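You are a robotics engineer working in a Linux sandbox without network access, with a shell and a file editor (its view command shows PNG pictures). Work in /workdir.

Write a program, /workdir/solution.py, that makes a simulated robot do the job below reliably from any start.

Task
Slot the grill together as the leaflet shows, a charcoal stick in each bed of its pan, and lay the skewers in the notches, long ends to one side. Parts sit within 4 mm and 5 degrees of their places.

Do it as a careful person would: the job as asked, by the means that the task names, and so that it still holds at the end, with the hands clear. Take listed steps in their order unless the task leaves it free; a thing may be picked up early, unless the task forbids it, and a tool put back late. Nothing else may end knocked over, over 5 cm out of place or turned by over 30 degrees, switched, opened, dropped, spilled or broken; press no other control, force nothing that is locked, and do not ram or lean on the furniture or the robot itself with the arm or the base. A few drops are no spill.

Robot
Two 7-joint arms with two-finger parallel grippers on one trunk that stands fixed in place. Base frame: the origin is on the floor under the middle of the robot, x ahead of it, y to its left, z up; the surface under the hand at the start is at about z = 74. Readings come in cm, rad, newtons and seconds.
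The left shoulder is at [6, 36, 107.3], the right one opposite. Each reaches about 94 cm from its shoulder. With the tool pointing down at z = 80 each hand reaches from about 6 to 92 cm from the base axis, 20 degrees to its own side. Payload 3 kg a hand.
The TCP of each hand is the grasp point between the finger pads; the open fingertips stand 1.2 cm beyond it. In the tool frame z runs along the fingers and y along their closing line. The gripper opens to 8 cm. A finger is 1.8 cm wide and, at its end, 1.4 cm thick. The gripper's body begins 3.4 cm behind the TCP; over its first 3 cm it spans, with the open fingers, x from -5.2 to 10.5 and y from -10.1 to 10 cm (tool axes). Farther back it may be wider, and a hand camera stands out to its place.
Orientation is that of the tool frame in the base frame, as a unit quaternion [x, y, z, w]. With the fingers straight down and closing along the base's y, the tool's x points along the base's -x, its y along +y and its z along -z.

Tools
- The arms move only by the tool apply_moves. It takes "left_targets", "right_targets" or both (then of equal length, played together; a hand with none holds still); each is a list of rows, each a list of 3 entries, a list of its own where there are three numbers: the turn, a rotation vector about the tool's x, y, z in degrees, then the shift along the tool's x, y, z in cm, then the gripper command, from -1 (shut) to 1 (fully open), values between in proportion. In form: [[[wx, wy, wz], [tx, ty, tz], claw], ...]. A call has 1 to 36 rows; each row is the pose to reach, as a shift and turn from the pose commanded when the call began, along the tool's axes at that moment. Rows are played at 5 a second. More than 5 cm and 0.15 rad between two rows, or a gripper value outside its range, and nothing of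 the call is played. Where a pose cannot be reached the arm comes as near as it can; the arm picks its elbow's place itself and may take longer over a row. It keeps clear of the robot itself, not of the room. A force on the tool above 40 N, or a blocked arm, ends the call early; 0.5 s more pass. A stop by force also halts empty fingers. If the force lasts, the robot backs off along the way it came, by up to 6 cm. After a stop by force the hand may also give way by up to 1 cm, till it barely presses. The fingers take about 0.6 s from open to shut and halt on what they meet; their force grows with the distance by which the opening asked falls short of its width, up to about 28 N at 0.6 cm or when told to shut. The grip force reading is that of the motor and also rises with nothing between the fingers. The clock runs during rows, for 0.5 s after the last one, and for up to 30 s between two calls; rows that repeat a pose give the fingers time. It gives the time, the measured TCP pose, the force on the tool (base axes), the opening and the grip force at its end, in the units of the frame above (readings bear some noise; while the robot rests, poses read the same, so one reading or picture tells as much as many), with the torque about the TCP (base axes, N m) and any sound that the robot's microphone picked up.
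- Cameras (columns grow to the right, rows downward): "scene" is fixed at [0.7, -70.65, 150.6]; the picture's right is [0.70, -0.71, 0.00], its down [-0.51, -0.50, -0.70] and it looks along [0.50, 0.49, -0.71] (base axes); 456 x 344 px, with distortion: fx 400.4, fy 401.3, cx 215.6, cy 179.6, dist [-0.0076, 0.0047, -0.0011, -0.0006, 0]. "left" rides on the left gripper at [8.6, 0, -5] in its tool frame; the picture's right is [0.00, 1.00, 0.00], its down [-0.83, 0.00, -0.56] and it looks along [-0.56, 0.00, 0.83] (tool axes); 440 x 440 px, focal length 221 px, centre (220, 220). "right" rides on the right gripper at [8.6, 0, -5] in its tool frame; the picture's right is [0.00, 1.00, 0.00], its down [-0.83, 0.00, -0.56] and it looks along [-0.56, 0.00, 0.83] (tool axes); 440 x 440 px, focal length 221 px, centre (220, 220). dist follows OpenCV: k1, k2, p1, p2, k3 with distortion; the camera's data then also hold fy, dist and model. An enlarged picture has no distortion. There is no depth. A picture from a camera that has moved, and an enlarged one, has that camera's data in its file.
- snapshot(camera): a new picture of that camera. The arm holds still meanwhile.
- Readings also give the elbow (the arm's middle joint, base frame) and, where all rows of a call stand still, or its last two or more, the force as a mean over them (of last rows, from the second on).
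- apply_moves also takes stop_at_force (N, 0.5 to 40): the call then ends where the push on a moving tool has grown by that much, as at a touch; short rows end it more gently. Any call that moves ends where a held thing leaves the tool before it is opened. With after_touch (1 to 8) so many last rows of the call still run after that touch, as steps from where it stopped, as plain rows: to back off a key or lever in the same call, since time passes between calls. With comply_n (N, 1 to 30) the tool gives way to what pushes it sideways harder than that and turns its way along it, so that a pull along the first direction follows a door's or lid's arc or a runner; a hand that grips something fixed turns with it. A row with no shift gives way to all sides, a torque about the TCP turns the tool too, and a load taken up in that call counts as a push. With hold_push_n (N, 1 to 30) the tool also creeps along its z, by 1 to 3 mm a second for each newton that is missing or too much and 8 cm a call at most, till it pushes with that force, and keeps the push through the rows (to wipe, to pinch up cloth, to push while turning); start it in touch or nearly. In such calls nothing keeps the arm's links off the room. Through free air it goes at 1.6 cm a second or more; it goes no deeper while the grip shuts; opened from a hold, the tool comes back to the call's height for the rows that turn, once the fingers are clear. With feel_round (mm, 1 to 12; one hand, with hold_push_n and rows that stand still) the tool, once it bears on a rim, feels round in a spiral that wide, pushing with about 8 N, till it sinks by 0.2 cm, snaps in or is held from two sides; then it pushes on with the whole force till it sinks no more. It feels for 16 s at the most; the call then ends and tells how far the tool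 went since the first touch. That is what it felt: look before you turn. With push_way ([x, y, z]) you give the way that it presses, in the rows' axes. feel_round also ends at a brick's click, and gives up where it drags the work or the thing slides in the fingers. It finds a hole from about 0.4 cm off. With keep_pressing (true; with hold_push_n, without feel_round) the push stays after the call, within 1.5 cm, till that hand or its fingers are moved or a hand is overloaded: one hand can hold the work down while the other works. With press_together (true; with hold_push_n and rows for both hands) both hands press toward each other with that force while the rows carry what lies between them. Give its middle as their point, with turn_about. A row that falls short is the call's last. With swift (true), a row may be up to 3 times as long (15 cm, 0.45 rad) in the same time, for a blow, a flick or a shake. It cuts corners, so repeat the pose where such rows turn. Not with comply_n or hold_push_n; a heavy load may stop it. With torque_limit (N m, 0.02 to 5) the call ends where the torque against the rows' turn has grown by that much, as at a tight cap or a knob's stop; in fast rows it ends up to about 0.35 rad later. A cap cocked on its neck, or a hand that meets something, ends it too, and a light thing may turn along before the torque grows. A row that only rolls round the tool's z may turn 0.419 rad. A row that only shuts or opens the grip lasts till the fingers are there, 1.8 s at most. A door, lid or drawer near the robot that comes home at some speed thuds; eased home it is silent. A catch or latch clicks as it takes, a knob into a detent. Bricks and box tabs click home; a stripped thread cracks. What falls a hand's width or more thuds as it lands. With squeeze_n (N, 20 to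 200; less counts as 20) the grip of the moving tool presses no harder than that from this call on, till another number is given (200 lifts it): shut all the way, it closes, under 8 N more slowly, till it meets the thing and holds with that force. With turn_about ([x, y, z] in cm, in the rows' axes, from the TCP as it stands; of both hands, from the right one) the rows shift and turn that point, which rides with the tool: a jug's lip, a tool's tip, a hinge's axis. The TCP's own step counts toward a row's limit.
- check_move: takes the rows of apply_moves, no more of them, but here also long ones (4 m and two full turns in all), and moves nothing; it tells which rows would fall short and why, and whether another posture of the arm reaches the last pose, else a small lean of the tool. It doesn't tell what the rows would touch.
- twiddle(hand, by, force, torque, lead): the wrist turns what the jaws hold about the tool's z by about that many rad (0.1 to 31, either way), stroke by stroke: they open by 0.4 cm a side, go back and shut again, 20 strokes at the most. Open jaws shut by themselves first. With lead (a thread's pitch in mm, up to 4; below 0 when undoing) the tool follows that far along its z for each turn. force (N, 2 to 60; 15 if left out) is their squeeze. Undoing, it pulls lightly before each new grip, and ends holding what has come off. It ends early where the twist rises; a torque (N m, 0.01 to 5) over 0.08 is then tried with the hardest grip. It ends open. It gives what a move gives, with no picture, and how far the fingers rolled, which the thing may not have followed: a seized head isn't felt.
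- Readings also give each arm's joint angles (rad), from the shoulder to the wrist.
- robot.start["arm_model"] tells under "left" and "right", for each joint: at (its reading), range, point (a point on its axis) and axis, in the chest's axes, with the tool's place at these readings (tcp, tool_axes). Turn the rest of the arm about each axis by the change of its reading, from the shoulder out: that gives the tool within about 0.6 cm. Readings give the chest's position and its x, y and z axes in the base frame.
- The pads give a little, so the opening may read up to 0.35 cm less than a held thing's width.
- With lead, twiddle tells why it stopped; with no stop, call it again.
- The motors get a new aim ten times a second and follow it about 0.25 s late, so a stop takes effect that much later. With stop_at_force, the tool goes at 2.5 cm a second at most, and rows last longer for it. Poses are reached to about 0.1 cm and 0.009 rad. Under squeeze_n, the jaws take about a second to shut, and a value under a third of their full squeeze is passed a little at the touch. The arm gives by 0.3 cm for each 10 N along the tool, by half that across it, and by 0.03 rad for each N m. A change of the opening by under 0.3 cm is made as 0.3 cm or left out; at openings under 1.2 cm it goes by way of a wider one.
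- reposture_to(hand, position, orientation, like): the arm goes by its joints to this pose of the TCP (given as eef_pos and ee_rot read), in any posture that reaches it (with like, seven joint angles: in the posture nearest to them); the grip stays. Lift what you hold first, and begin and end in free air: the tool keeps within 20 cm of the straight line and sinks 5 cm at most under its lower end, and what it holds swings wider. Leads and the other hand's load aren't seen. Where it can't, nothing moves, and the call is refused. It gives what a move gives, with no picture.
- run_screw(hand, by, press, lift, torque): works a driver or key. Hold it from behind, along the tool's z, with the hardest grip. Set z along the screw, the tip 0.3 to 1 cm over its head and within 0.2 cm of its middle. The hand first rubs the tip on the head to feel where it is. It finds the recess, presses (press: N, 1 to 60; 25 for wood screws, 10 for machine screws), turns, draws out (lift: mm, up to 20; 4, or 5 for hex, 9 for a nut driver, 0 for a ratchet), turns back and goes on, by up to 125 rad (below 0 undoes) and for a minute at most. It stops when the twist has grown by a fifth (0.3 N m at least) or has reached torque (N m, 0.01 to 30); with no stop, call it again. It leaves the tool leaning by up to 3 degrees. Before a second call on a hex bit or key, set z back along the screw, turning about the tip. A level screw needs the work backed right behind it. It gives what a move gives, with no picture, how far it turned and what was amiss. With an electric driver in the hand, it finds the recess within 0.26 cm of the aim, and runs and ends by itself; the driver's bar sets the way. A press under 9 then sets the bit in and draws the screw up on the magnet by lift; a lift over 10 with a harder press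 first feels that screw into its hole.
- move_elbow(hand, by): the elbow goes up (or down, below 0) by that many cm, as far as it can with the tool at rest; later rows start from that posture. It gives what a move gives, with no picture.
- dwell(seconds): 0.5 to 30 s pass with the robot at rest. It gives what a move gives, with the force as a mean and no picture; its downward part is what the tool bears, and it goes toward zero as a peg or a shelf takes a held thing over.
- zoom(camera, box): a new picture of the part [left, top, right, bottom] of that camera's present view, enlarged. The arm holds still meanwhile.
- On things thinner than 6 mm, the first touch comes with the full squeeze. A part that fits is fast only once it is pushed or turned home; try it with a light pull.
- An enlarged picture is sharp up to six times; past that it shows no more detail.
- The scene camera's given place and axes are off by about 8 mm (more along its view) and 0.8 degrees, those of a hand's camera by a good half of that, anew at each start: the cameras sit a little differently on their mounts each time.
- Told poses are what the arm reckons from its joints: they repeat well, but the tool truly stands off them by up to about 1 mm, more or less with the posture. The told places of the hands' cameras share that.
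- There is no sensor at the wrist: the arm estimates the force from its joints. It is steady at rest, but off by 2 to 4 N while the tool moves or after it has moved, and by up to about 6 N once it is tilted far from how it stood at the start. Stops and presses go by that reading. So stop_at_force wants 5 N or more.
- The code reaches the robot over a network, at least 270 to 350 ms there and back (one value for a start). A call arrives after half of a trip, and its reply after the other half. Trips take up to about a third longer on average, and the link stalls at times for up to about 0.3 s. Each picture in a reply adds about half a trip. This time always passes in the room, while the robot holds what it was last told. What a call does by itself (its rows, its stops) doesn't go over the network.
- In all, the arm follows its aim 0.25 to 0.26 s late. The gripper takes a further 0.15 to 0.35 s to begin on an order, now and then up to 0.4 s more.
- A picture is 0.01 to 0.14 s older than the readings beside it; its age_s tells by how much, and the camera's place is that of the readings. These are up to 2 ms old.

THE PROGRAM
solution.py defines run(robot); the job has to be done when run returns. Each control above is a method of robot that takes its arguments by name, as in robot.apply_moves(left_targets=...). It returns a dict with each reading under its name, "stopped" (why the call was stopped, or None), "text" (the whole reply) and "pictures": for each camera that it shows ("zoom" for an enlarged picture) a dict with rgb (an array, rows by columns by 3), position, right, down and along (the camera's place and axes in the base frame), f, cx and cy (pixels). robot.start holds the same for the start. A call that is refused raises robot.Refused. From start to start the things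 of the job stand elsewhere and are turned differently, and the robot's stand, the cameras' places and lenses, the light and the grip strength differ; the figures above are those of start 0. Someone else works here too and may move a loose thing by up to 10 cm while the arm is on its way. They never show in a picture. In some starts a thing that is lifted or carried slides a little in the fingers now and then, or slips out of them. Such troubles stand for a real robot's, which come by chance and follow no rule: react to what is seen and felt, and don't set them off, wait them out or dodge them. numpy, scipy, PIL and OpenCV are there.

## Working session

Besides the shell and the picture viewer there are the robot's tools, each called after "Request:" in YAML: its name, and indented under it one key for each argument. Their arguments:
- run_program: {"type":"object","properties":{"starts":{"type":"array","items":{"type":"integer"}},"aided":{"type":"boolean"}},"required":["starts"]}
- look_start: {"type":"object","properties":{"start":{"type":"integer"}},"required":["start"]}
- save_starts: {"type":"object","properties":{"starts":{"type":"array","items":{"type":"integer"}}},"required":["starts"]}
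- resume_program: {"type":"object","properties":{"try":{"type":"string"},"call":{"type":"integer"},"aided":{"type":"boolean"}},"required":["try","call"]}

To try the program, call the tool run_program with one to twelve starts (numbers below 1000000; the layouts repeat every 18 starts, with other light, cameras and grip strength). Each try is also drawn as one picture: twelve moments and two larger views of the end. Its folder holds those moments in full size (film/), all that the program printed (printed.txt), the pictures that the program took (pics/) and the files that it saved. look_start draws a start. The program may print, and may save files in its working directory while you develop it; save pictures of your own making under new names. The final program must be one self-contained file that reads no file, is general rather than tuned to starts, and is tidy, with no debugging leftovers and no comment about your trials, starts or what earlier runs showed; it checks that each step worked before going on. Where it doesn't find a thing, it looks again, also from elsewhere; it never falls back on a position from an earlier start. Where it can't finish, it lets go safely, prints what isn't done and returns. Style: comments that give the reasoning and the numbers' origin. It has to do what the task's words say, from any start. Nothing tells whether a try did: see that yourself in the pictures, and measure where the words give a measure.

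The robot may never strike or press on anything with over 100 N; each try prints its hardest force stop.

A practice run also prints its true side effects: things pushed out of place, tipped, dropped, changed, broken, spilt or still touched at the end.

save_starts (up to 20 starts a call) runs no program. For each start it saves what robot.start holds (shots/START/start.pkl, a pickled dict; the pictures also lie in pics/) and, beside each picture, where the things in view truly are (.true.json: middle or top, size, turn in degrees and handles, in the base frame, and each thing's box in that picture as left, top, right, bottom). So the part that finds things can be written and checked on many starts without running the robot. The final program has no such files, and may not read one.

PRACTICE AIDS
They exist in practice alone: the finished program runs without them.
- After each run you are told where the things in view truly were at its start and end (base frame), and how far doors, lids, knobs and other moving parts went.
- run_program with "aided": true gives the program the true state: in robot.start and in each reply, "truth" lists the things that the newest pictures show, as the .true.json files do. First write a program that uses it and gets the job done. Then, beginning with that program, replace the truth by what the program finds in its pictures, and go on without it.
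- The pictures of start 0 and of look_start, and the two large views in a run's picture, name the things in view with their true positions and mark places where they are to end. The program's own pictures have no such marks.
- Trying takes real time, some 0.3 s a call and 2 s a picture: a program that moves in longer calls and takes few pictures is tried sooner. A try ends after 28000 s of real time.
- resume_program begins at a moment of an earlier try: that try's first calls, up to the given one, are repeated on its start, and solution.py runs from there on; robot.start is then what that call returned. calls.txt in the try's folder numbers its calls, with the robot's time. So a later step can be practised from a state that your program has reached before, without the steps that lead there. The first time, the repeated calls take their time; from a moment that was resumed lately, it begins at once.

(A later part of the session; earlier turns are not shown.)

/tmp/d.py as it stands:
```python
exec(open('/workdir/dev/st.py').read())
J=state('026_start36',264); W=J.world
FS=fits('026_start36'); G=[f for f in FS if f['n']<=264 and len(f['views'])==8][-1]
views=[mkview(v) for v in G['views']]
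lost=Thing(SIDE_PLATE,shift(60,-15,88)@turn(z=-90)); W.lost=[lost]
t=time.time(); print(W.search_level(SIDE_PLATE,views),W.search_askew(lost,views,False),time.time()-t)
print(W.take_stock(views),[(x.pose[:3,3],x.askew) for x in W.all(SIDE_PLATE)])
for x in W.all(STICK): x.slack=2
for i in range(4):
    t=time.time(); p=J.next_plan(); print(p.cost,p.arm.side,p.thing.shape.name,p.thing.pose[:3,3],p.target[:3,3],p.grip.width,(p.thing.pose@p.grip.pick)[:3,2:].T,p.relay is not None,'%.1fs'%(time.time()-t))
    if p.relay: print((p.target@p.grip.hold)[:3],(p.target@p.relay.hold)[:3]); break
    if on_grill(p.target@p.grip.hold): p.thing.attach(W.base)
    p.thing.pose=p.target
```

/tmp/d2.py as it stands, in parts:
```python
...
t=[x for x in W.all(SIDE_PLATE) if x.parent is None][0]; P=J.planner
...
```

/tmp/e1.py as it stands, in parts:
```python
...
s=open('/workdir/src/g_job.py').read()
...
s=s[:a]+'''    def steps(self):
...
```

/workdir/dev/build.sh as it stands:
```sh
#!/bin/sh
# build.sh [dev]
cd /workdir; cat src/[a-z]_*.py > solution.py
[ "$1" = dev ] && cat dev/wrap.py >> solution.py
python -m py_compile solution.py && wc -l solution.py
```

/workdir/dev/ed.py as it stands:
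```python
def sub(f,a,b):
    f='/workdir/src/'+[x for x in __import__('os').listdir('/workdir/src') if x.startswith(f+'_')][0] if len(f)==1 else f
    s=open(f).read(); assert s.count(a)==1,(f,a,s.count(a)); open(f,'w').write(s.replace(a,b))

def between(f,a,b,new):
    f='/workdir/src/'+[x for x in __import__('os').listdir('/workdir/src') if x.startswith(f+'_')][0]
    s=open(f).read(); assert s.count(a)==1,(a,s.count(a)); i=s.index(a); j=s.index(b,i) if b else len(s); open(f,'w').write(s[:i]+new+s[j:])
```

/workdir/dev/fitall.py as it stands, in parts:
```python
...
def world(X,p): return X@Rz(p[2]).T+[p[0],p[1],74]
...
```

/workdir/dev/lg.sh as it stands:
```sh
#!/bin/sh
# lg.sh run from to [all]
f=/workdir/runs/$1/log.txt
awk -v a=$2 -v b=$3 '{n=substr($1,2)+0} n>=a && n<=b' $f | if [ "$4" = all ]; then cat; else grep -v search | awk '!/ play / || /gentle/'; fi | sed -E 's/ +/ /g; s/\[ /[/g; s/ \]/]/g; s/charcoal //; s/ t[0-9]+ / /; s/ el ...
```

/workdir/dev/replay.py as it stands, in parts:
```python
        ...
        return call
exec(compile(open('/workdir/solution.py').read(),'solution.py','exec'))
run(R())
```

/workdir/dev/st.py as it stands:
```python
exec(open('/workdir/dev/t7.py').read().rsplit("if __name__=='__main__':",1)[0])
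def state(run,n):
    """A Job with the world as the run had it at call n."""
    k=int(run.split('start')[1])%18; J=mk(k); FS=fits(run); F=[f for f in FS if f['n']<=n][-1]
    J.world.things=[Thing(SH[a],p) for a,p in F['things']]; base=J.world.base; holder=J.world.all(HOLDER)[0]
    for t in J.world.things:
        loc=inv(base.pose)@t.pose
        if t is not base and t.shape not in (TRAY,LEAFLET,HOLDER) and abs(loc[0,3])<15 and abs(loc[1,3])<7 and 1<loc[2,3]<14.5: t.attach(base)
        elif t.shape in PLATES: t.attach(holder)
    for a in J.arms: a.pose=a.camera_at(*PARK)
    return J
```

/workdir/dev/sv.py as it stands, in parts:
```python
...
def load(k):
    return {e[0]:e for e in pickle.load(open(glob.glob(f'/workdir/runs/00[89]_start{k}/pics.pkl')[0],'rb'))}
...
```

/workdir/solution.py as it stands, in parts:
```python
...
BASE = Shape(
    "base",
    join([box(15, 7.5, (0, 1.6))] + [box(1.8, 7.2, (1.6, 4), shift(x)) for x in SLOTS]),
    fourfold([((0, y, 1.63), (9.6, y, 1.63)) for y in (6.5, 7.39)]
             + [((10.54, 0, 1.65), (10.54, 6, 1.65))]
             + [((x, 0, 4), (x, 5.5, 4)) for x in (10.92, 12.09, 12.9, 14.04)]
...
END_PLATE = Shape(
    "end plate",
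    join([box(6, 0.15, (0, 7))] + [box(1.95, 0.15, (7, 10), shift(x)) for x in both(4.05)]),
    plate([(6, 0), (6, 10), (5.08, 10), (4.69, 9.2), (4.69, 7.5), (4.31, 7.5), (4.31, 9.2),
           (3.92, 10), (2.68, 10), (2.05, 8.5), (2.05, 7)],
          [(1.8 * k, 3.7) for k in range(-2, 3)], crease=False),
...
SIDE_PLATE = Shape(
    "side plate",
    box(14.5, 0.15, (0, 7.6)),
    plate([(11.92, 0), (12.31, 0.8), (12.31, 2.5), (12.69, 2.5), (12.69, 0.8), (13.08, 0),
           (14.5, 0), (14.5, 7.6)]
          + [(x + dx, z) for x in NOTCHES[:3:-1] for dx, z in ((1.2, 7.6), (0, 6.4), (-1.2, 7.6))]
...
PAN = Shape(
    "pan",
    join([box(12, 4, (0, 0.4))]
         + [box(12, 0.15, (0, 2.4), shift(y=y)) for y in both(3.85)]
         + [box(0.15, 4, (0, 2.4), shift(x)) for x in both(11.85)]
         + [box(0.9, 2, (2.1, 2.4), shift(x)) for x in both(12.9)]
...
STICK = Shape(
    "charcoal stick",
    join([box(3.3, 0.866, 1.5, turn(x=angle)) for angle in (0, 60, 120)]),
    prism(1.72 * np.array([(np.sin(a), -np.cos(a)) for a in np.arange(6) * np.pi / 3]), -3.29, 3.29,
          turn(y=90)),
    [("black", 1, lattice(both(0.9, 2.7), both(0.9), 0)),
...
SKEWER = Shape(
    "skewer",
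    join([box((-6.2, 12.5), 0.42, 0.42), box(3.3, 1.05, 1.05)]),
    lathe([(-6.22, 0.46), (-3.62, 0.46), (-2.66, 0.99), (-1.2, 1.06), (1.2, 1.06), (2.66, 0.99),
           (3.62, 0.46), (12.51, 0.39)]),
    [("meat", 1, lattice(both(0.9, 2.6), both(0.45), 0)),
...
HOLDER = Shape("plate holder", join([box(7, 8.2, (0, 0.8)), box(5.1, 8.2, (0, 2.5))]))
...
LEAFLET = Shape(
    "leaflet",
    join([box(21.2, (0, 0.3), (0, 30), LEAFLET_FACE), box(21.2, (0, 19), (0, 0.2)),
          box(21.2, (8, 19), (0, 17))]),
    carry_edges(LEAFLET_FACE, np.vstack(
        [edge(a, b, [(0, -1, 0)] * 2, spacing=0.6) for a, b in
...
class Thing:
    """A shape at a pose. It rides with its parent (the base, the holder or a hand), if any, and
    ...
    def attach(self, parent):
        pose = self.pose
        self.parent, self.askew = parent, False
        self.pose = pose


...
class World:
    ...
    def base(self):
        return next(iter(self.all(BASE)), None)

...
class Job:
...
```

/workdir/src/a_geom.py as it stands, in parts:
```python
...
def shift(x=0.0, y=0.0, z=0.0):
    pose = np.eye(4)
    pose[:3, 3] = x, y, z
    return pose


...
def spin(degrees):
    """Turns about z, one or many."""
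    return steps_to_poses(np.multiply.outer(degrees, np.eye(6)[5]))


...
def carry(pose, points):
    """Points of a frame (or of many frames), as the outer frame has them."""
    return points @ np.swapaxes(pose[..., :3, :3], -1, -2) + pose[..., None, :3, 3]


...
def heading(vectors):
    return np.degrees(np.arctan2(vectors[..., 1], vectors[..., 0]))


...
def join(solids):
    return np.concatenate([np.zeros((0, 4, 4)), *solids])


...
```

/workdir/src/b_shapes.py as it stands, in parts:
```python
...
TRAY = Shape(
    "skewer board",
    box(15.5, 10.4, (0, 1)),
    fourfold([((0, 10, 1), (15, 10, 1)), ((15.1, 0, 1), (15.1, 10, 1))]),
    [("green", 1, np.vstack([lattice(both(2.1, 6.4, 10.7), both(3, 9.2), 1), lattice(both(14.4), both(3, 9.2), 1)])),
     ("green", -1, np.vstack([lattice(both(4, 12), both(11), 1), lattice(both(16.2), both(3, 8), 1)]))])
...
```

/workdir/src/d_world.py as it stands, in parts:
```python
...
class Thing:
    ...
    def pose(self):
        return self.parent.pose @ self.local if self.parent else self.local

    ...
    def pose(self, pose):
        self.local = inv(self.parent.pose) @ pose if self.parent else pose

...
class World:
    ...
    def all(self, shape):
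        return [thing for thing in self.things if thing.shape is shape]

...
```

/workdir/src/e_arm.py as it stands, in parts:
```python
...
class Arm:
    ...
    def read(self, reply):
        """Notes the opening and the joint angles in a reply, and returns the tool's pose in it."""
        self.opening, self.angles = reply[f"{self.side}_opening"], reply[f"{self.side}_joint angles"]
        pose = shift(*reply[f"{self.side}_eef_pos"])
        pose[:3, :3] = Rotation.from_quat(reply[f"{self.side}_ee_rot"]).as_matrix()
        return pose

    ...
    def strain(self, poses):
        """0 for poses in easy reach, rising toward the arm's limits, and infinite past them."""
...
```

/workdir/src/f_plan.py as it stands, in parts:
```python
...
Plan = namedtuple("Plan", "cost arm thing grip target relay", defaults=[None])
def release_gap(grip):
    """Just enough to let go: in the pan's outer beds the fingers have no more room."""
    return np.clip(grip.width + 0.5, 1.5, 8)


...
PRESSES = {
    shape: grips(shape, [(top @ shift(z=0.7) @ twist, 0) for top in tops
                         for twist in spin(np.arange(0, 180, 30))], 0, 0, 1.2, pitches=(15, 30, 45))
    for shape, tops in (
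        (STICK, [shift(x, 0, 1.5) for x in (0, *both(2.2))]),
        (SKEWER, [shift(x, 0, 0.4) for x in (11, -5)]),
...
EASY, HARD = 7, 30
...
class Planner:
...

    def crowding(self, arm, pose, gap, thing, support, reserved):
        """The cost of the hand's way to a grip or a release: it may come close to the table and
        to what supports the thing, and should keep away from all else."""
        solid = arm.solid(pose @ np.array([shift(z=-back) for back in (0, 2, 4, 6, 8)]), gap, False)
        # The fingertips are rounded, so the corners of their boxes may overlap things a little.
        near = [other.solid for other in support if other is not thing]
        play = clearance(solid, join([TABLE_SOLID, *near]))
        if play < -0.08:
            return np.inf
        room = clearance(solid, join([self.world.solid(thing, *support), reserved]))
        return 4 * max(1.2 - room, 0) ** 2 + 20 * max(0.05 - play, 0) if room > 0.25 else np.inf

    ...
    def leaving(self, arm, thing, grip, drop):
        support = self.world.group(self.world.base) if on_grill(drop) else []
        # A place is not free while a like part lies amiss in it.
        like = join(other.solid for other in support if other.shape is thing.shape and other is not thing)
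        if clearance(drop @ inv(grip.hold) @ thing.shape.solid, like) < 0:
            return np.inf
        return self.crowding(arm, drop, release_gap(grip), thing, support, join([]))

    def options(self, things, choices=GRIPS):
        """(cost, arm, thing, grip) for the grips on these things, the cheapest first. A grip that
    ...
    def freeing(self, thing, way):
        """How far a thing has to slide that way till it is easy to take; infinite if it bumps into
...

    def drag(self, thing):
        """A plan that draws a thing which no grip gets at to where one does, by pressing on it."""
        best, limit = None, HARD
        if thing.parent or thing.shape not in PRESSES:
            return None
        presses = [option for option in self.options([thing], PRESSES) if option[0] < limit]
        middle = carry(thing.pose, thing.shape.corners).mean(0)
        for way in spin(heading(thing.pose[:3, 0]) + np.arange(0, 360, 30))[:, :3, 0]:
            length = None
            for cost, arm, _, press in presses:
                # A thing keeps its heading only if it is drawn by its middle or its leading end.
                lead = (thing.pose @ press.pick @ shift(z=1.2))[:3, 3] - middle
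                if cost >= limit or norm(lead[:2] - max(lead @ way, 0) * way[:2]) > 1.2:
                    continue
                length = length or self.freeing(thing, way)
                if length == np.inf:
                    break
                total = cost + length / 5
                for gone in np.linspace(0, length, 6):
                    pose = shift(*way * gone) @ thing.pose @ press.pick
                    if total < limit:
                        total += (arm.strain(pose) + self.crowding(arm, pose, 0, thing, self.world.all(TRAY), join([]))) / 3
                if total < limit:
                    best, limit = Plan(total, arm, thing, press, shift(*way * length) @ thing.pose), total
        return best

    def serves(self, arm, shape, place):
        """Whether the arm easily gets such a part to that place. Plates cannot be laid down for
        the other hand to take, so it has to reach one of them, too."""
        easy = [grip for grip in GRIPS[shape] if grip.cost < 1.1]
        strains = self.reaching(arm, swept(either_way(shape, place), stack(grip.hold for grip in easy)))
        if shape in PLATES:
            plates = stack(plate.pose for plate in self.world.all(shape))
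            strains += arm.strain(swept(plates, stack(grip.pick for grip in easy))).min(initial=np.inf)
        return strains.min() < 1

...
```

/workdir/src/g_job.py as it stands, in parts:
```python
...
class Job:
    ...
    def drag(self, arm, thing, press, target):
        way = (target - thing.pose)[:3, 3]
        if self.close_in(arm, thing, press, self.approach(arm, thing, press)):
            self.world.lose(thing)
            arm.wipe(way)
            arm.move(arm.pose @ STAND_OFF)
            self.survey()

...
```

```bash
cd /workdir; cat >> /tmp/d2.py <<'E'
print(P.drag(t))
for c,arm,_,g in P.options([t],PRESSES):
    p=t.pose@g.pick
    if arm.side=='right' and 1.8<c<2 and p[1,3]>-6: print(p[:3,2].round(1),p[:3,0].round(1),[(round(float(arm.strain(shift(0,L)@p)),1),round(float(P.crowding(arm,shift(0,L)@p,0,t,W.all(TRAY),join([]))),1)) for L in np.linspace(0,18,6)])
E
python /tmp/d2.py 2>&1 | cut -c1-220 | tail -n +16 | head -20
```

```text
None
[-0.  -0.3 -1. ] [-0.  -1.   0.3] [(0.0, inf), (0.0, inf), (0.0, 0.0), (0.0, 0.0), (inf, inf), (inf, inf)]
[ 0.   0.3 -1. ] [-0.  -1.  -0.3] [(0.0, inf), (0.0, inf), (0.0, inf), (0.0, 0.0), (0.0, 0.0), (0.0, 2.3)]
[ 0.1 -0.2 -1. ] [ 0.5 -0.8  0.3] [(0.0, inf), (0.0, inf), (0.0, inf), (0.0, 0.0), (0.0, 0.6), (inf, inf)]
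[-0.1  0.2 -1. ] [ 0.5 -0.8 -0.3] [(0.0, inf), (0.0, inf), (0.0, inf), (0.0, inf), (0.0, 0.0), (0.1, 0.0)]
[-0.2  0.1 -1. ] [-0.8  0.5  0.3] [(0.0, inf), (0.0, 0.0), (0.0, 0.0), (0.0, 2.2), (0.7, 0.7), (inf, inf)]
[ 0.2 -0.1 -1. ] [-0.8  0.5 -0.3] [(0.0, inf), (0.0, inf), (0.0, inf), (0.0, 2.2), (0.0, inf), (0.0, inf)]
[ 0.2 -0.1 -1. ] [ 0.8 -0.5  0.3] [(0.0, inf), (0.0, inf), (0.0, inf), (0.0, 2.2), (0.0, inf), (0.0, inf)]
[-0.2  0.1 -1. ] [ 0.8 -0.5 -0.3] [(0.0, inf), (0.0, 0.3), (0.0, 0.0), (0.0, 2.2), (0.7, 0.0), (inf, 0.1)]
[-0.3  0.  -1. ] [-1.   0.   0.3] [(0.0, inf), (0.0, inf), (0.0, 0.0), (inf, 0.0), (inf, 0.0), (inf, 0.2)]
[ 0.3 -0.  -1. ] [-1.   0.  -0.3] [(0.0, inf), (0.0, inf), (0.0, 1.7), (0.0, 2.1), (0.0, inf), (0.0, inf)]
[ 0.3 -0.  -1. ] [ 1.  -0.   0.3] [(0.0, inf), (0.0, inf), (0.0, 1.7), (0.0, 2.1), (0.0, inf), (0.0, inf)]
[-0.3  0.  -1. ] [ 1.  -0.  -0.3] [(0.0, 0.0), (0.0, 0.0), (0.0, 0.0), (inf, 0.0), (inf, 0.0), (inf, inf)]
[-0.2 -0.1 -1. ] [-0.8 -0.5  0.3] [(0.0, inf), (0.0, inf), (0.2, inf), (inf, 0.0), (inf, inf), (inf, inf)]
[ 0.2  0.1 -1. ] [-0.8 -0.5 -0.3] [(0.0, inf), (0.0, inf), (0.0, inf), (0.0, inf), (0.0, inf), (0.0, inf)]
[ 0.2  0.1 -1. ] [0.8 0.5 0.3] [(0.0, inf), (0.0, inf), (0.0, inf), (0.0, 0.0), (0.0, inf), (0.0, inf)]
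[-0.2 -0.1 -1. ] [ 0.8  0.5 -0.3] [(0.0, 0.1), (0.0, 0.0), (0.2, 0.0), (inf, 0.0), (inf, inf), (inf, inf)]
[-0.1 -0.2 -1. ] [-0.5 -0.8  0.3] [(0.0, 3.4), (0.0, 0.0), (0.0, inf), (inf, 0.0), (inf, inf), (inf, inf)]
[ 0.1  0.2 -1. ] [-0.5 -0.8 -0.3] [(0.0, inf), (0.0, inf), (0.0, inf), (0.0, inf), (0.0, inf), (0.0, inf)]
```

```bash
cd /workdir; python - <<'E'
exec(open('/workdir/dev/ed.py').read())
between('f','''    def drag(self, thing):''','''    def serves(self''','''    def drag(self, thing):
        """A plan that draws a thing which no grip gets at toward where one does, by pressing on
        it. If the hand cannot follow all the way, a later plan does the rest."""
        best, limit = None, HARD
        if thing.parent or thing.shape not in PRESSES:
            return None
        presses, boards = self.options([thing], PRESSES), self.world.all(TRAY)
        middle = carry(thing.pose, thing.shape.corners).mean(0)
        for way in spin(heading(thing.pose[:3, 0]) + np.arange(0, 360, 30))[:, :3, 0]:
            length = self.freeing(thing, way)
            for cost, arm, _, press in presses:
                if cost + length / 5 >= limit:
                    break
                # A thing keeps its heading only if it is drawn by its middle or its leading end.
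                lead = (thing.pose @ press.pick @ shift(z=1.2))[:3, 3] - middle
                if norm((lead - max(lead @ way, 0) * way)[:2]) > 1.2:
                    continue
                worst = 0
                for gone in np.arange(0, length + 1, 1.5):
                    slid = shift(*way * gone) @ thing.pose
                    pose = slid @ press.pick
                    worst = max(worst, arm.strain(pose) + self.crowding(arm, pose, 0, thing, boards))
                    if cost + worst + length / 5 >= limit:
                        break
                    total = cost + worst + length / 5 + (length - gone) / 2
                    if gone > 2 and total < limit:
                        best, limit = Plan(total, arm, thing, press, slid), total
        return best

''')
sub('f','def crowding(self, arm, pose, gap, thing, support, reserved):','def crowding(self, arm, pose, gap, thing, support, reserved=join([])):')
sub('f','release_gap(grip), thing, support, join([]))','release_gap(grip), thing, support)')
E
sed -i 's/range(4)/range(5)/' /tmp/d.py; python /tmp/d.py 2>&1 | cut -c1-220 | tail -n +11
```

```text
5.941594048195208 left side plate [ 71.6  -16.56  74.16] [71.97 -0.06 74.16] 0 [[-0.    0.   -1.  ]
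 [67.87 -4.47 76.06]] False 1.4s
11.900225418658922 left side plate [71.97 -0.06 74.16] [ 40.  -6. 100.] 7.3 [[-0.    0.   -1.  ]
 [68.35  3.42 75.14]] True 0.4s
[[ -1.     0.     0.    36.6 ]
 [  0.     0.71  -0.71  -7.92]
 [  0.    -0.71  -0.71 103.31]] [[ -0.94   0.    -0.34  41.7 ]
 [ -0.24   0.71   0.66 -10.24]
 [  0.24   0.71  -0.66 104.24]]
```

```bash
cd /workdir; cat > dev/embed.py <<'E'
"""embed.py RUN N [lostname] : appends the run's world at call N to solution.py"""
exec(open('/workdir/dev/st.py').read())
run,n=sys.argv[1],int(sys.argv[2]); J=state(run,n); W=J.world
lost=sys.argv[3:] 
L=[(t.shape.name,t.pose.round(4).tolist(),W.things.index(t.parent) if t.parent else -1) for t in W.things]
st=pickle.load(open(f'/workdir/runs/{run}/rec.pkl','rb'))[0]
open('/workdir/solution.py','a').write(f'''
_init = Job.__init__
def _embedded(job, robot):
    robot.start = dict(robot.start, **{ {k:list(map(float,st[k])) for k in ("left_joint angles","right_joint angles")} })
    _init(job, robot); W = job.world
    S = {{s.name: s for s in (BASE, END_PLATE, SIDE_PLATE, PAN, STICK, SKEWER, HOLDER, TRAY, LEAFLET)}}
    L = {L}
    def tidy(p):
        p = np.array(p); p[:3, :3] = Rotation.from_matrix(p[:3, :3]).as_matrix(); return p
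    W.things = [Thing(S[n], tidy(p)) for n, p, _ in L]
    for t, (_, _, k) in zip(W.things, L):
        if k >= 0: t.attach(W.things[k])
    W.footholds = np.array({W.footholds.round(1).tolist()}, np.float32)
    for name in {lost}:
        W.lost.append(Thing(S[name], W.base.pose))
Job.__init__ = _embedded
''')
print([(a,k) for a,_,k in L])
E
dev/build.sh dev; python dev/embed.py 026_start36 264 "side plate"; sed -n '243,246p' runs/026_start36/calls.txt | cut -c1-200
```

```text
2069 solution.py
[('base', -1), ('leaflet', -1), ('plate holder', -1), ('end plate', 0), ('end plate', 0), ('side plate', 2), ('pan', 0), ('skewer board', -1), ('skewer', -1), ('skewer', -1), ('skewer', -1), ('skewer', -1), ('skewer', -1), ('skewer', -1), ('skewer', -1), ('charcoal stick', 0), ('charcoal stick', 0), ('charcoal stick', 0), ('charcoal stick', 0)]
243 617.4 s apply_moves
244 619.6 s apply_moves
245 624.5 s apply_moves
246 625.8 s apply_moves
```

Request:
resume_program:
  try: "026_start36"
  call: 245
  aided: true

```text
start 36: the program ran to its end; ended at 1766 s after 337 calls; force stops 3, the hardest at 40 N; side effects: none; picture: runs/027_start36/film.png
truly, at the start (base frame, cm): grill base middle [55.5, -15.0, 76.0], turned -90.0 degrees; grill end plate middle [51.7, 8.3, 79.8], turned -83.0 degrees; notched side plate middle [50.7, 16.3, 78.6], turned 7.0 degrees; grill end plate middle [52.2, 4.4, 79.8], turned -83.0 degrees; notched side plate middle [51.2, 12.3, 78.6], turned 7.0 degrees; charcoal pan middle [40.6, -14.2, 75.2], turned -96.0 degrees; charcoal stick middle [32.0, 13.5, 75.5], turned 11.0 degrees; charcoal stick middle [60.0, 35.4, 75.5], turned -92.0 degrees; charcoal stick middle [53.6, 24.1, 75.5], turned -108.0 degrees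; charcoal stick middle [76.9, 0.3, 75.5], turned 138.0 degrees; pork skewer middle [34.9, -48.5, 76.1], turned -3.0 degrees; pork skewer middle [53.4, -33.1, 75.1], turned -90.0 degrees; pork skewer middle [43.5, -49.0, 76.1], turned -3.0 degrees; pork skewer middle [29.6, -17.8, 75.1], turned 171.0 degrees; pork skewer middle [52.1, -49.5, 76.1], turned -3.0 degrees; pork skewer middle [56.4, -49.7, 76.1], turned -3.0 degrees
truly, at the end (base frame, cm): grill base middle [55.5, -15.0, 76.0], turned -90.0 degrees; grill end plate middle [55.6, -2.4, 80.6], turned -90.0 degrees; notched side plate middle [50.7, 16.1, 78.6], turned 7.0 degrees; grill end plate middle [55.4, -27.5, 80.6], turned -90.0 degrees; notched side plate middle [67.9, -3.0, 74.1], turned -93.0 degrees; charcoal pan middle [55.4, -14.9, 81.7], turned -90.0 degrees; charcoal stick middle [55.2, -6.1, 82.4], turned -90.0 degrees; charcoal stick middle [55.4, -23.1, 82.4], turned -89.0 degrees; charcoal stick middle [55.0, -12.2, 82.4], turned -91.0 degrees; charcoal stick middle [55.4, -17.7, 82.4], turned 89.0 degrees; pork skewer middle [34.9, -48.5, 76.1], turned -3.0 degrees; pork skewer middle [30.3, 1.4, 75.1], turned -60.0 degrees; pork skewer middle [43.5, -49.0, 76.1], turned -3.0 degrees; pork skewer middle [29.6, -17.8, 75.1], turned 171.0 degrees; pork skewer middle [52.1, -49.5, 76.1], turned -3.0 degrees; pork skewer middle [56.4, -49.7, 76.1], turned -3.0 degrees
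#40 Trouble: the charcoal stick is not where it should be.
#80 Trouble: there is no way to get a charcoal stick to its place.
#227 Trouble: there is no way to get a charcoal stick to its place.
#265 Trouble: there is no way to get a charcoal stick to its place.
#301 Trouble: there is no way to get a charcoal stick to its place.
#337 Trouble: there is no way to get a charcoal stick to its place.
Not done: 2 x charcoal stick, 2 x side plate, 7 x skewer.
calls 337 time 1766 cpu 321
```

```bash
cd /workdir; dev/lg.sh 027_start36 19 230 | grep -v "fit skewer\|fit leaflet\|fit plate h\|fit base\|fit end" | cut -c1-165 | head -90
```

```text
#21 mount right [0.15 0.16 0.42 0.09 0.01 0.46]
#28 fit stick 8 [54.94 -12.21 82.45] y-0.8 step [-0.45 0.1 0.02 1.06 0.8 -0.99] sup 0.70 err [-0.06 -0.01 0.05]
#28 fit stick 8 [54.95 -12.27 82.44] y-0.9 step [-0.45 0.04 0.01 7.78 0.36 -1.15] sup 0.83 err [-0.05 -0.07 0.04]
#28 fit stick 8 [54.98 -6.19 82.67] y179.3 step [-0.15 -0.02 0.12 0.46 -0.07 -0.67] sup 0.83 err [-0.12 -0.09 0.27]
#28 fit stick 8 [54.88 -17.43 82.45] y179.5 step [-0.06 -0.11 0.03 -0.38 0.4 -0.47] sup 0.79 err [-0.12 0.07 0.05]
#28 fit stick 8 [55.22 -23.16 82.47] y-179.3 step [0.12 -0.29 0.05 -1.17 0.4 -0.43] sup 0.74 err [-0.18 -0.06 0.07]
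#28 fit stick 8 [55.22 -23.21 82.47] y179.6 step [0.12 -0.24 0.05 -4.57 -0.82 -1.56] sup 0.78 err [-0.18 -0.11 0.07]
#28 fit side plate 8 [50.69 12.11 74.76] y6.8 step [-0.37 0.25 0 -0.2 -0.01 -0.02] sup 0.22 err [-0.01 -3.98 -0.04]
#28 fit side plate 8 [53.08 12.33 74.74] y7.4 step [0.52 0.19 -0.02 -0.19 0.02 0.62] sup 0.20 err [2.38 -3.76 -0.06]
#28 fit side plate 8 [48.97 11.87 74.76] y7.5 step [-0.61 0.22 -0.01 0. 0. 0.69] sup 0.21 err [-1.73 -4.23 -0.04]
#28 fit side plate 8 [53.06 12.36 74.74] y7.0 step [-0.99 0.23 -0.02 -0.21 0.01 0.24] sup 0.20 err [2.36 -3.72 -0.06]
#28 fit side plate 8 [48.96 11.86 74.75] y7.5 step [0.87 0.21 -0.01 -0.04 0.01 0.69] sup 0.22 err [-1.74 -4.24 -0.05]
#28 fit side plate 8 [59.13 -13.57 80.66] y-90.5 step [-1.47 -0.69 0.01 -0.52 0. -0.58] sup 0.42 err [-8.64 2.93 10.36]
#28 fit side plate 8 [59.38 -14.69 80.63] y-91.0 step [-1.85 -0.44 -0.02 -2.32 0 -1.13] sup 0.37 err [-8.27 1.81 10.33]
#28 fit side plate 8 [59.12 -13.41 80.64] y-90.6 step [-0.13 -0.69 -0.01 -0.25 0. -0.69] sup 0.43 err [-8.66 3.09 10.34]
#28 fit side plate 8 [58.82 -18.87 80.61] y-88.2 step [0.83 -1.01 -0.04 1.47 -0.02 1.74] sup 0.39 err [-9.08 -2.37 10.3]
#28 fit side plate 8 [59.04 -13.36 80.63] y-90.2 step [1.32 -0.78 -0.02 -1.22 0.01 -0.29] sup 0.45 err [-8.68 3.14 10.33]
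#28 fit side plate 8 [51.34 -14.09 80.65] y-90.8 step [-0.95 0.53 0. -0.76 -0.01 -0.91] sup 0.45 err [-16.41 2.41 10.35]
#28 fit side plate 8 [51.33 -17.07 80.63] y-90.7 step [0.53 0.51 -0.01 -0.61 0 -0.74] sup 0.54 err [-16.43 -0.57 10.33]
#28 fit side plate 8 [51.37 -12.76 80.64] y-90.7 step [-0.78 0.55 -0.01 -0.76 0 -0.75] sup 0.47 err [-16.38 3.74 10.34]
#28 fit side plate 8 [51.28 -18.72 80.64] y-90.9 step [0.68 0.46 -0.01 -0.66 0 -0.94] sup 0.49 err [-16.48 -2.22 10.34]
#28 fit side plate 8 [51.37 -12.74 80.63] y-90.8 step [0.69 0.56 -0.02 -0.72 -0.01 -0.92] sup 0.46 err [-16.38 3.76 10.33]
#28 fit side plate 8 [71.53 -16.63 74.17] y-91.1 step [-0.37 0.02 -0.3 -0.01 -0.26 -0.02] sup 0.73 err [-0.07 -0.05 0.07]
#28 fit side plate 8 [71.48 -16.94 74.15] y-91.0 step [-0.05 0. -0.26 0 -0.15 -0.] sup 0.61 err [-0.12 -0.37 0.05]
#28 fit side plate 8 [71.4 -16.69 74.46] y-91.0 step [0.26 -0.02 -0.49 4.02 0.28 0.2] sup 0.79 err [-0.2 -0.13 0.38]
#28 fit side plate 8 [71.33 -16.66 74.4] y-91.1 step [0.23 -0.09 -0.43 1.93 0.13 0.18] sup 0.75 err [-0.26 -0.09 0.46]
#28 SEARCH3 side plate [71.4 -16.69 74.46] y-91.0 up [-1. 0.02 0.01] merit 1.65 err [-0.2 -0.13 0.38] 2.9s
#28 PLAN left stick cost 6.0 from [54.83 -6.21 82.54] y179.9 to [55.4 -6.75 82.44] y179.8 grip [0. 0. -1.8 0. 0. -90.] 11.2s
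#31 fit stick 1 [54.97 -5.92 82.54] y179.7 step [-0.15 -0.29 0. 0 0 -0.2] sup 0.82 err [-0.13 0.18 0.14]
#33 play l 14 [54.92 -5.84 87.34] y89.7 off 0.12 0.4 op 7.99 F [0.2, 0.7, 0.3]
#34 fit stick 1 [55.16 -6.48 82.56] y-179.5 step [-0.19 0.55 0. 0. 0. 0.75] sup 0.64 err [0.06 -0.38 0.16]
#34 fit stick 1 [55.16 -6.48 82.56] y-179.6 step [-0.19 0.56 0. 0. 0. 0.71] sup 0.52 err [0.06 -0.38 0.16]
#36 play l 10 [55.15 -6.45 84.36] y90.5 off 0.06 0.5 op 7.99 F [-0.4, 0.2, -0.8]
#40 fit pan 1 [55.27 -14.84 80.47] y-91.2 step [-0.26 -0.11 -0.06 0 0 -1.07] sup 0.83 err [-0.13 0.06 -0.03]
#40 fit stick 1 [55.38 -6.56 86.56] y179.7 step [0.05 -0.18 -0.36 -0.04 0.06 -0.01] sup 0.41 err [-0.02 -0.16 -0.24]
#40 fit stick 1 [55.33 -6.66 86.5] y179.7 step [0.09 -0.09 -0.43 -0.32 0.25 -0.05] sup 0.38 err [-0.07 -0.26 -0.3]
#40 TROUBLE the stick is not where it should be
#44 play l 20 [55.15 -6.45 84.36] y90.5 off 0.10 0.3 op 6.55 F [1.0, 0.2, 0.3]
#62 fit side plate 8 [71.55 -16.65 74.18] y-91.2 step [0.02 0.03 -0.03 -0.01 -0.03 -0.02] sup 0.73 err [-0.04 -0.07 0.08]
#62 fit side plate 8 [71.56 -16.64 74.15] y-91.2 step [0.01 0. -0.04 0 -0.03 -0.] sup 0.73 err [-0.04 -0.06 0.05]
#62 fit stick 8 [54.94 -12.28 82.46] y-0.8 step [-0.03 0 0 0.27 0.03 0.19] sup 0.80 err [-0.06 -0.08 0.06]
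#62 fit stick 8 [55.05 -6.22 82.68] y179.9 step [0.09 -0.53 0.05 0.51 0.32 -1.53] sup 0.82 err [-0.15 -0.12 0.28]
#62 fit stick 8 [54.86 -17.44 82.44] y179.4 step [-0.03 -0.11 -0.01 -0.68 1.19 -0.49] sup 0.77 err [-0.14 0.06 0.04]
#62 fit stick 8 [54.86 -17.44 82.44] y179.0 step [-0.04 -0.12 -0.01 -1.57 2.4 -0.87] sup 0.80 err [-0.14 0.06 0.04]
#62 fit stick 8 [55.24 -23.22 82.45] y-179.5 step [0.11 -0.25 0 -1.49 0.02 -0.6] sup 0.75 err [-0.16 -0.12 0.05]
#62 fit stick 8 [55.17 -23.32 83.07] y-179.7 step [0.18 -0.14 0.62 -10.32 0.4 -0.74] sup 0.72 err [-0.23 -0.22 0.67]
#62 PLAN left stick cost 3.0 from [54.83 -17.55 82.45] y179.9 to [55.38 -17.91 82.45] y179.8 grip [0. 0. -0.62 0. 0. 0.] 4.0s
#66 fit stick 1 [55.01 -17.45 82.45] y178.5 step [-0.18 -0.1 0 0 0. -1.39] sup 0.99 err [0.01 0.05 0.05]
#68 play l 15 [55.02 -17.42 86.07] y-1.5 off 0.05 0.3 op 3.74 F [0.6, 0.6, -0.5]
#69 fit stick 1 [55.23 -17.46 82.45] y178.6 step [-0.22 0.01 0 0 0. 0.04] sup 0.94 err [0.23 0.04 0.05]
#71 play l 10 [55.23 -17.45 83.07] y-1.4 off 0.10 0.2 op 3.74 F [0.5, 1.2, -0.3]
#75 fit pan 1 [55.43 -14.84 80.4] y-91.0 step [-0.28 0.03 -0.16 0 0.04 -0.77] sup 0.88 err [0.03 0.06 -0.1]
#75 fit stick 1 [55.18 -17.96 86.78] y179.2 step [0.2 0.03 -0.14 0 0.23 -0.39] sup 0.79 err [-0.02 0.04 -0.12]
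#77 play l 14 [55.59 -17.61 83.08] y-0.6 off 0.11 0.4 op 3.36 F [-0.2, 0.7, -1.3]
#80 fit stick 1 [55.34 -17.64 82.3] y178.5 step [0.04 0 0. 0 0 -0.51] sup 0.94 err [-0.06 0.06 -0.1]
#80 TROUBLE there is no way to get a stick to its place
#98 fit side plate 8 [71.52 -16.65 74.18] y-91.1 step [0.01 0.03 0.04 -0.01 0.02 -0.02] sup 0.73 err [-0.08 -0.07 0.08]
#98 fit side plate 8 [71.53 -16.64 74.15] y-91.2 step [0 0. 0.03 0 0. -0.] sup 0.71 err [-0.07 -0.06 0.05]
#98 fit stick 8 [54.93 -12.25 82.38] y-0.6 step [0 0.05 -0.08 0.52 0.31 0.27] sup 0.76 err [-0.07 -0.05 -0.02]
#98 fit stick 8 [54.94 -12.25 82.38] y0.1 step [0. 0.05 -0.08 1.1 1.65 0.77] sup 0.78 err [-0.06 -0.05 -0.02]
#98 fit stick 8 [55.08 -6.22 82.69] y179.9 step [0.02 -0.56 0.07 0.49 0.09 -1.63] sup 0.81 err [-0.12 -0.12 0.29]
#98 fit stick 8 [55.24 -17.7 82.32] y178.3 step [0.09 -0.24 -0.13 -0.94 1.27 -0.96] sup 0.69 err [-0.16 0 -0.08]
#98 fit stick 8 [55.25 -17.73 82.31] y179.3 step [0.07 -0.21 -0.14 -10.37 1.41 0.13] sup 0.80 err [-0.15 -0.03 -0.09]
#98 fit stick 8 [55.21 -23.2 82.43] y-179.5 step [0.12 -0.3 -0.01 -1.04 0.25 -0.65] sup 0.73 err [-0.19 -0.1 0.03]
#98 fit stick 8 [55.21 -23.33 83.06] y-179.7 step [0.12 -0.16 0.62 -11.15 2.05 -0.62] sup 0.73 err [-0.19 -0.23 0.66]
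#98 PLAN left side plate cost 6.4 from [71.52 -16.65 74.18] y-91.1 to [71.85 -0.15 74.18] y-91.1 grip [12. 1.9 -4. 69.28 -69.28 69.28] 2.6s
#100 REPOSTURE left [0.286, -0.15, -0.155, 2.124, 0.01, 1.421, 0.131] [50.89 29.84 109.98] y179.9
#104 fit side plate 1 [71.44 -16.55 74.12] y-91.9 step [-0.1 -0.03 0.08 0.02 -0.71 0.01] sup 0.73 err [-0.15 0.08 0.02]
#104 fit side plate 1 [71.44 -16.55 74.12] y-91.9 step [-0.1 -0.03 0.08 0.02 -0.72 0.] sup 0.73 err [-0.15 0.08 0.02]
#106 play l 23 [67.83 -4.42 76.02] y-1.9 off 0.06 0.4 op 0.0 F [0.8, 0.8, 0.4]
#126 fit stick 8 [54.95 -12.25 82.39] y-0.6 step [-0.01 0.04 -0.06 0.55 0.44 0.22] sup 0.76 err [-0.05 -0.05 -0.01]
#126 fit stick 8 [54.94 -12.23 82.35] y-0.0 step [-0.02 0.06 -0.11 0.93 1.52 0.66] sup 0.74 err [-0.06 -0.03 -0.05]
#126 fit stick 8 [55.07 -6.23 82.71] y179.8 step [0.05 -0.54 0.09 0.34 0.56 -1.8] sup 0.74 err [-0.13 -0.13 0.31]
#126 fit stick 8 [55.08 -6.23 82.72] y179.2 step [0.03 -0.54 0.09 0.72 1.35 -2.37] sup 0.80 err [-0.12 -0.13 0.32]
#126 fit stick 8 [55.27 -17.71 82.36] y178.2 step [0.09 -0.22 -0.08 -1.09 0.59 -1.15] sup 0.69 err [-0.13 -0.01 -0.04]
#126 fit stick 8 [55.28 -17.73 82.33] y179.2 step [0.08 -0.2 -0.11 -10.78 1.31 -0.06] sup 0.81 err [-0.12 -0.03 -0.07]
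#126 fit stick 8 [55.24 -23.22 82.41] y-179.9 step [0.12 -0.26 -0.03 -0.93 0.12 -1.05] sup 0.69 err [-0.16 -0.12 0.01]
#126 fit stick 8 [55.09 -23.33 83.1] y179.5 step [0.28 -0.16 0.66 -11.28 1.67 -1.49] sup 0.72 err [-0.31 -0.23 0.7]
#126 fit side plate 8 [50.69 12.16 74.77] y6.9 step [-0.36 0.3 0.03 0. 0 0.08] sup 0.26 err [-0.01 -3.94 -0.03]
#126 fit side plate 8 [53.55 12.69 74.76] y6.1 step [1.05 0.48 0.02 -0.97 0.01 -0.74] sup 0.19 err [2.84 -3.35 -0.04]
#126 fit side plate 8 [48.91 13.04 74.7] y8.3 step [-0.52 1.39 -0.04 -1.63 0.01 1.5] sup 0.30 err [-1.8 -2.95 -0.1]
#126 fit side plate 8 [53.22 12.44 74.75] y6.9 step [-0.81 0.28 0.01 -0.36 0 0.08] sup 0.19 err [2.51 -3.64 -0.05]
#126 fit side plate 8 [48.9 11.8 74.76] y8.4 step [0.83 0.16 0.02 -0.19 0. 1.54] sup 0.24 err [-1.8 -4.29 -0.04]
#126 fit side plate 8 [59.1 -13.42 80.65] y-90.0 step [-1.64 -0.73 -0.01 -1.29 0 -0.09] sup 0.45 err [-8.72 -9.92 10.35]
#126 fit side plate 8 [59.3 -14.77 80.65] y-91.4 step [-1.79 -0.54 -0.01 -2.72 -0.01 -1.54] sup 0.39 err [-8.42 -11.27 10.34]
#126 fit side plate 8 [59.33 -13.36 80.65] y-89.7 step [-0.2 -0.5 -0.01 -2.16 0.02 0.17] sup 0.36 err [-8.43 -9.86 10.35]
#126 fit side plate 8 [59.3 -17.07 80.64] y-90.5 step [-0.99 -0.53 -0.02 -2.42 0.01 -0.58] sup 0.37 err [-8.44 -13.57 10.34]
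#126 fit side plate 8 [59.06 -13.32 80.64] y-90.1 step [1.26 -0.77 -0.02 -0.99 0. -0.24] sup 0.45 err [-8.77 -9.82 10.34]
#126 fit side plate 8 [51.36 -14.49 80.64] y-90.9 step [-0.58 0.53 -0.02 -0.52 -0.01 -0.95] sup 0.47 err [-16.51 -11. 10.34]
#126 fit side plate 8 [51.33 -16.95 80.64] y-90.8 step [0.38 0.49 -0.02 -0.44 0.01 -0.91] sup 0.46 err [-16.54 -13.45 10.34]
```

```bash
cd /workdir; dev/lg.sh 027_start36 106 228 all | grep -v "fit .* 8 \|fit .* 18 \|search\|SEARCH" | grep -v "play . [0-9]* \[[-0-9. ]* \(9[0-9]\|1[01][0-9]\)\.[0-9]*\]" | cut -c1-150 | head -50
```

```text
#106 play l 23 [67.83 -4.42 76.02] y-1.9 off 0.06 0.4 op 0.0 F [0.8, 0.8, 0.4]
#107 play l 36 [68.16 12.07 76.02] y-1.9 off 0.75 0.9 op 0.0 F [-0.1, -4.7, 10.5] 
#108 play l 5 [68.36 11.75 83.43] y-2.4 off 0.75 0.6 op 0.0 F [1.7, 1.2, -1.9] 
#126 PLAN left side plate cost 1.0 from [71.58 -3.68 74.17] y-93.3 to [71.84 0.82 74.17] y-93.3 grip [0. 1.9 -4. 69.28 -69.28 69.28] 1.0s
#129 play l 5 [67.59 -3.45 84.07] y-3.3 off 0.12 0.2 op 0.0 F [-0.1, 1.8, -0.1] 
#130 fit side plate 1 [71.58 -3.63 74.09] y-93.8 step [-0.05 -0.06 0.01 0.02 -0.57 -0.02] sup 0.72 err [-0.11 0.13 -0.01]
#130 fit side plate 1 [71.58 -3.63 74.09] y-93.8 step [-0.05 -0.06 0.01 0.02 -0.57 -0.02] sup 0.72 err [-0.11 0.13 -0.01]
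#131 play l 3 [67.59 -3.36 84.02] y-3.8 off 0.08 0.3 op 0.0 F [2.2, 1.5, -0.4] 
#132 play l 23 [67.59 -3.36 75.99] y-3.8 off 0.08 0.3 op 0.0 F [-1.2, 0.5, 0.6]
#133 REPLY stopped in row 3 (left hand): the force on the tool passed its limit at 40 N (the readings are from after the stop); the commanded pose is 
#133 play l 36 [67.85 1.13 75.99] y-3.8 off 4.54 0.3 op 0.0 F [1.6, 0.9, -0.2] 
#134 REPLY None ['stops so far: 1, the hardest at 40 N']
#134 play l 5 [67.51 -3.37 83.51] y-4.1 off 0.05 0.0 op 0.0 F [1.0, 0.8, -2.5] 
#135 REPLY None ['stops so far: 1, the hardest at 40 N']
#136 REPLY None ['stops so far: 1, the hardest at 40 N']
#137 REPLY None ['stops so far: 1, the hardest at 40 N']
#139 REPLY None ['stops so far: 1, the hardest at 40 N']
#141 REPLY None ['stops so far: 1, the hardest at 40 N']
#143 REPLY None ['stops so far: 1, the hardest at 40 N']
#145 REPLY None ['stops so far: 1, the hardest at 40 N']
#147 REPLY None ['stops so far: 1, the hardest at 40 N']
#149 REPLY None ['stops so far: 1, the hardest at 40 N']
#151 REPLY None ['stops so far: 1, the hardest at 40 N']
#152 PLAN left side plate cost 1.7 from [71.56 -3.65 74.15] y-93.2 to [71.73 -0.65 74.15] y-93.2 grip [12. 1.9 -4. 90. 0. 0.] 1.1s
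#153 REPLY None ['stops so far: 1, the hardest at 40 N']
#154 REPLY None ['stops so far: 1, the hardest at 40 N']
#154 play l 5 [68.24 8.56 84.05] y86.8 off 0.04 0.3 op 0.0 F [0.1, 0.0, -0.1] 
#155 fit side plate 1 [71.43 -3.66 74.14] y-94.0 step [0.02 -0.01 0.13 0. -0.75 -0.] sup 0.93 err [-0.26 0.11 0.04]
#156 REPLY None ['stops so far: 1, the hardest at 40 N']
#156 play l 3 [68.27 8.59 84.08] y86.0 off 0.07 0.5 op 0.0 F [-0.8, 0.5, -0.5] 
#157 REPLY None ['stops so far: 1, the hardest at 40 N']
#157 play l 23 [68.27 8.59 76.04] y86.0 off 0.10 0.6 op 0.0 F [1.2, 0.9, -0.1]
#158 REPLY stopped in row 3 (left hand): the force on the tool passed its limit at 40 N (the readings are from after the stop); the commanded pose is 
#158 play l 36 [68.39 11.52 76.07] y85.5 off 3.07 0.0 op 0.02 F [-0.4, 1.0, 0.5] 
#159 REPLY None ['stops so far: 2, the hardest at 40 N']
#159 play l 5 [68.17 8.54 83.53] y85.5 off 0.04 0.0 op 0.0 F [0.6, 0.6, -1.8] 
#160 REPLY None ['stops so far: 2, the hardest at 40 N']
#161 REPLY None ['stops so far: 2, the hardest at 40 N']
#163 REPLY None ['stops so far: 2, the hardest at 40 N']
#165 REPLY None ['stops so far: 2, the hardest at 40 N']
#167 REPLY None ['stops so far: 2, the hardest at 40 N']
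#169 REPLY None ['stops so far: 2, the hardest at 40 N']
#171 REPLY None ['stops so far: 2, the hardest at 40 N']
#173 REPLY None ['stops so far: 2, the hardest at 40 N']
#175 REPLY None ['stops so far: 2, the hardest at 40 N']
#176 PLAN right side plate cost 1.7 from [71.57 -3.71 74.17] y-93.3 to [71.74 -0.71 74.17] y-93.3 grip [12. 1.9 -4. 29.58 -110.4 110.4] 0.7s
#177 REPLY None ['stops so far: 2, the hardest at 40 N']
#178 REPLY None ['stops so far: 2, the hardest at 40 N']
#179 REPLY None ['stops so far: 2, the hardest at 40 N']
#179 play r 5 [68.27 8.5 84.07] y-63.3 off 0.08 0.4 op 0.0 F [-1.5, 0.2, -0.2] 
```

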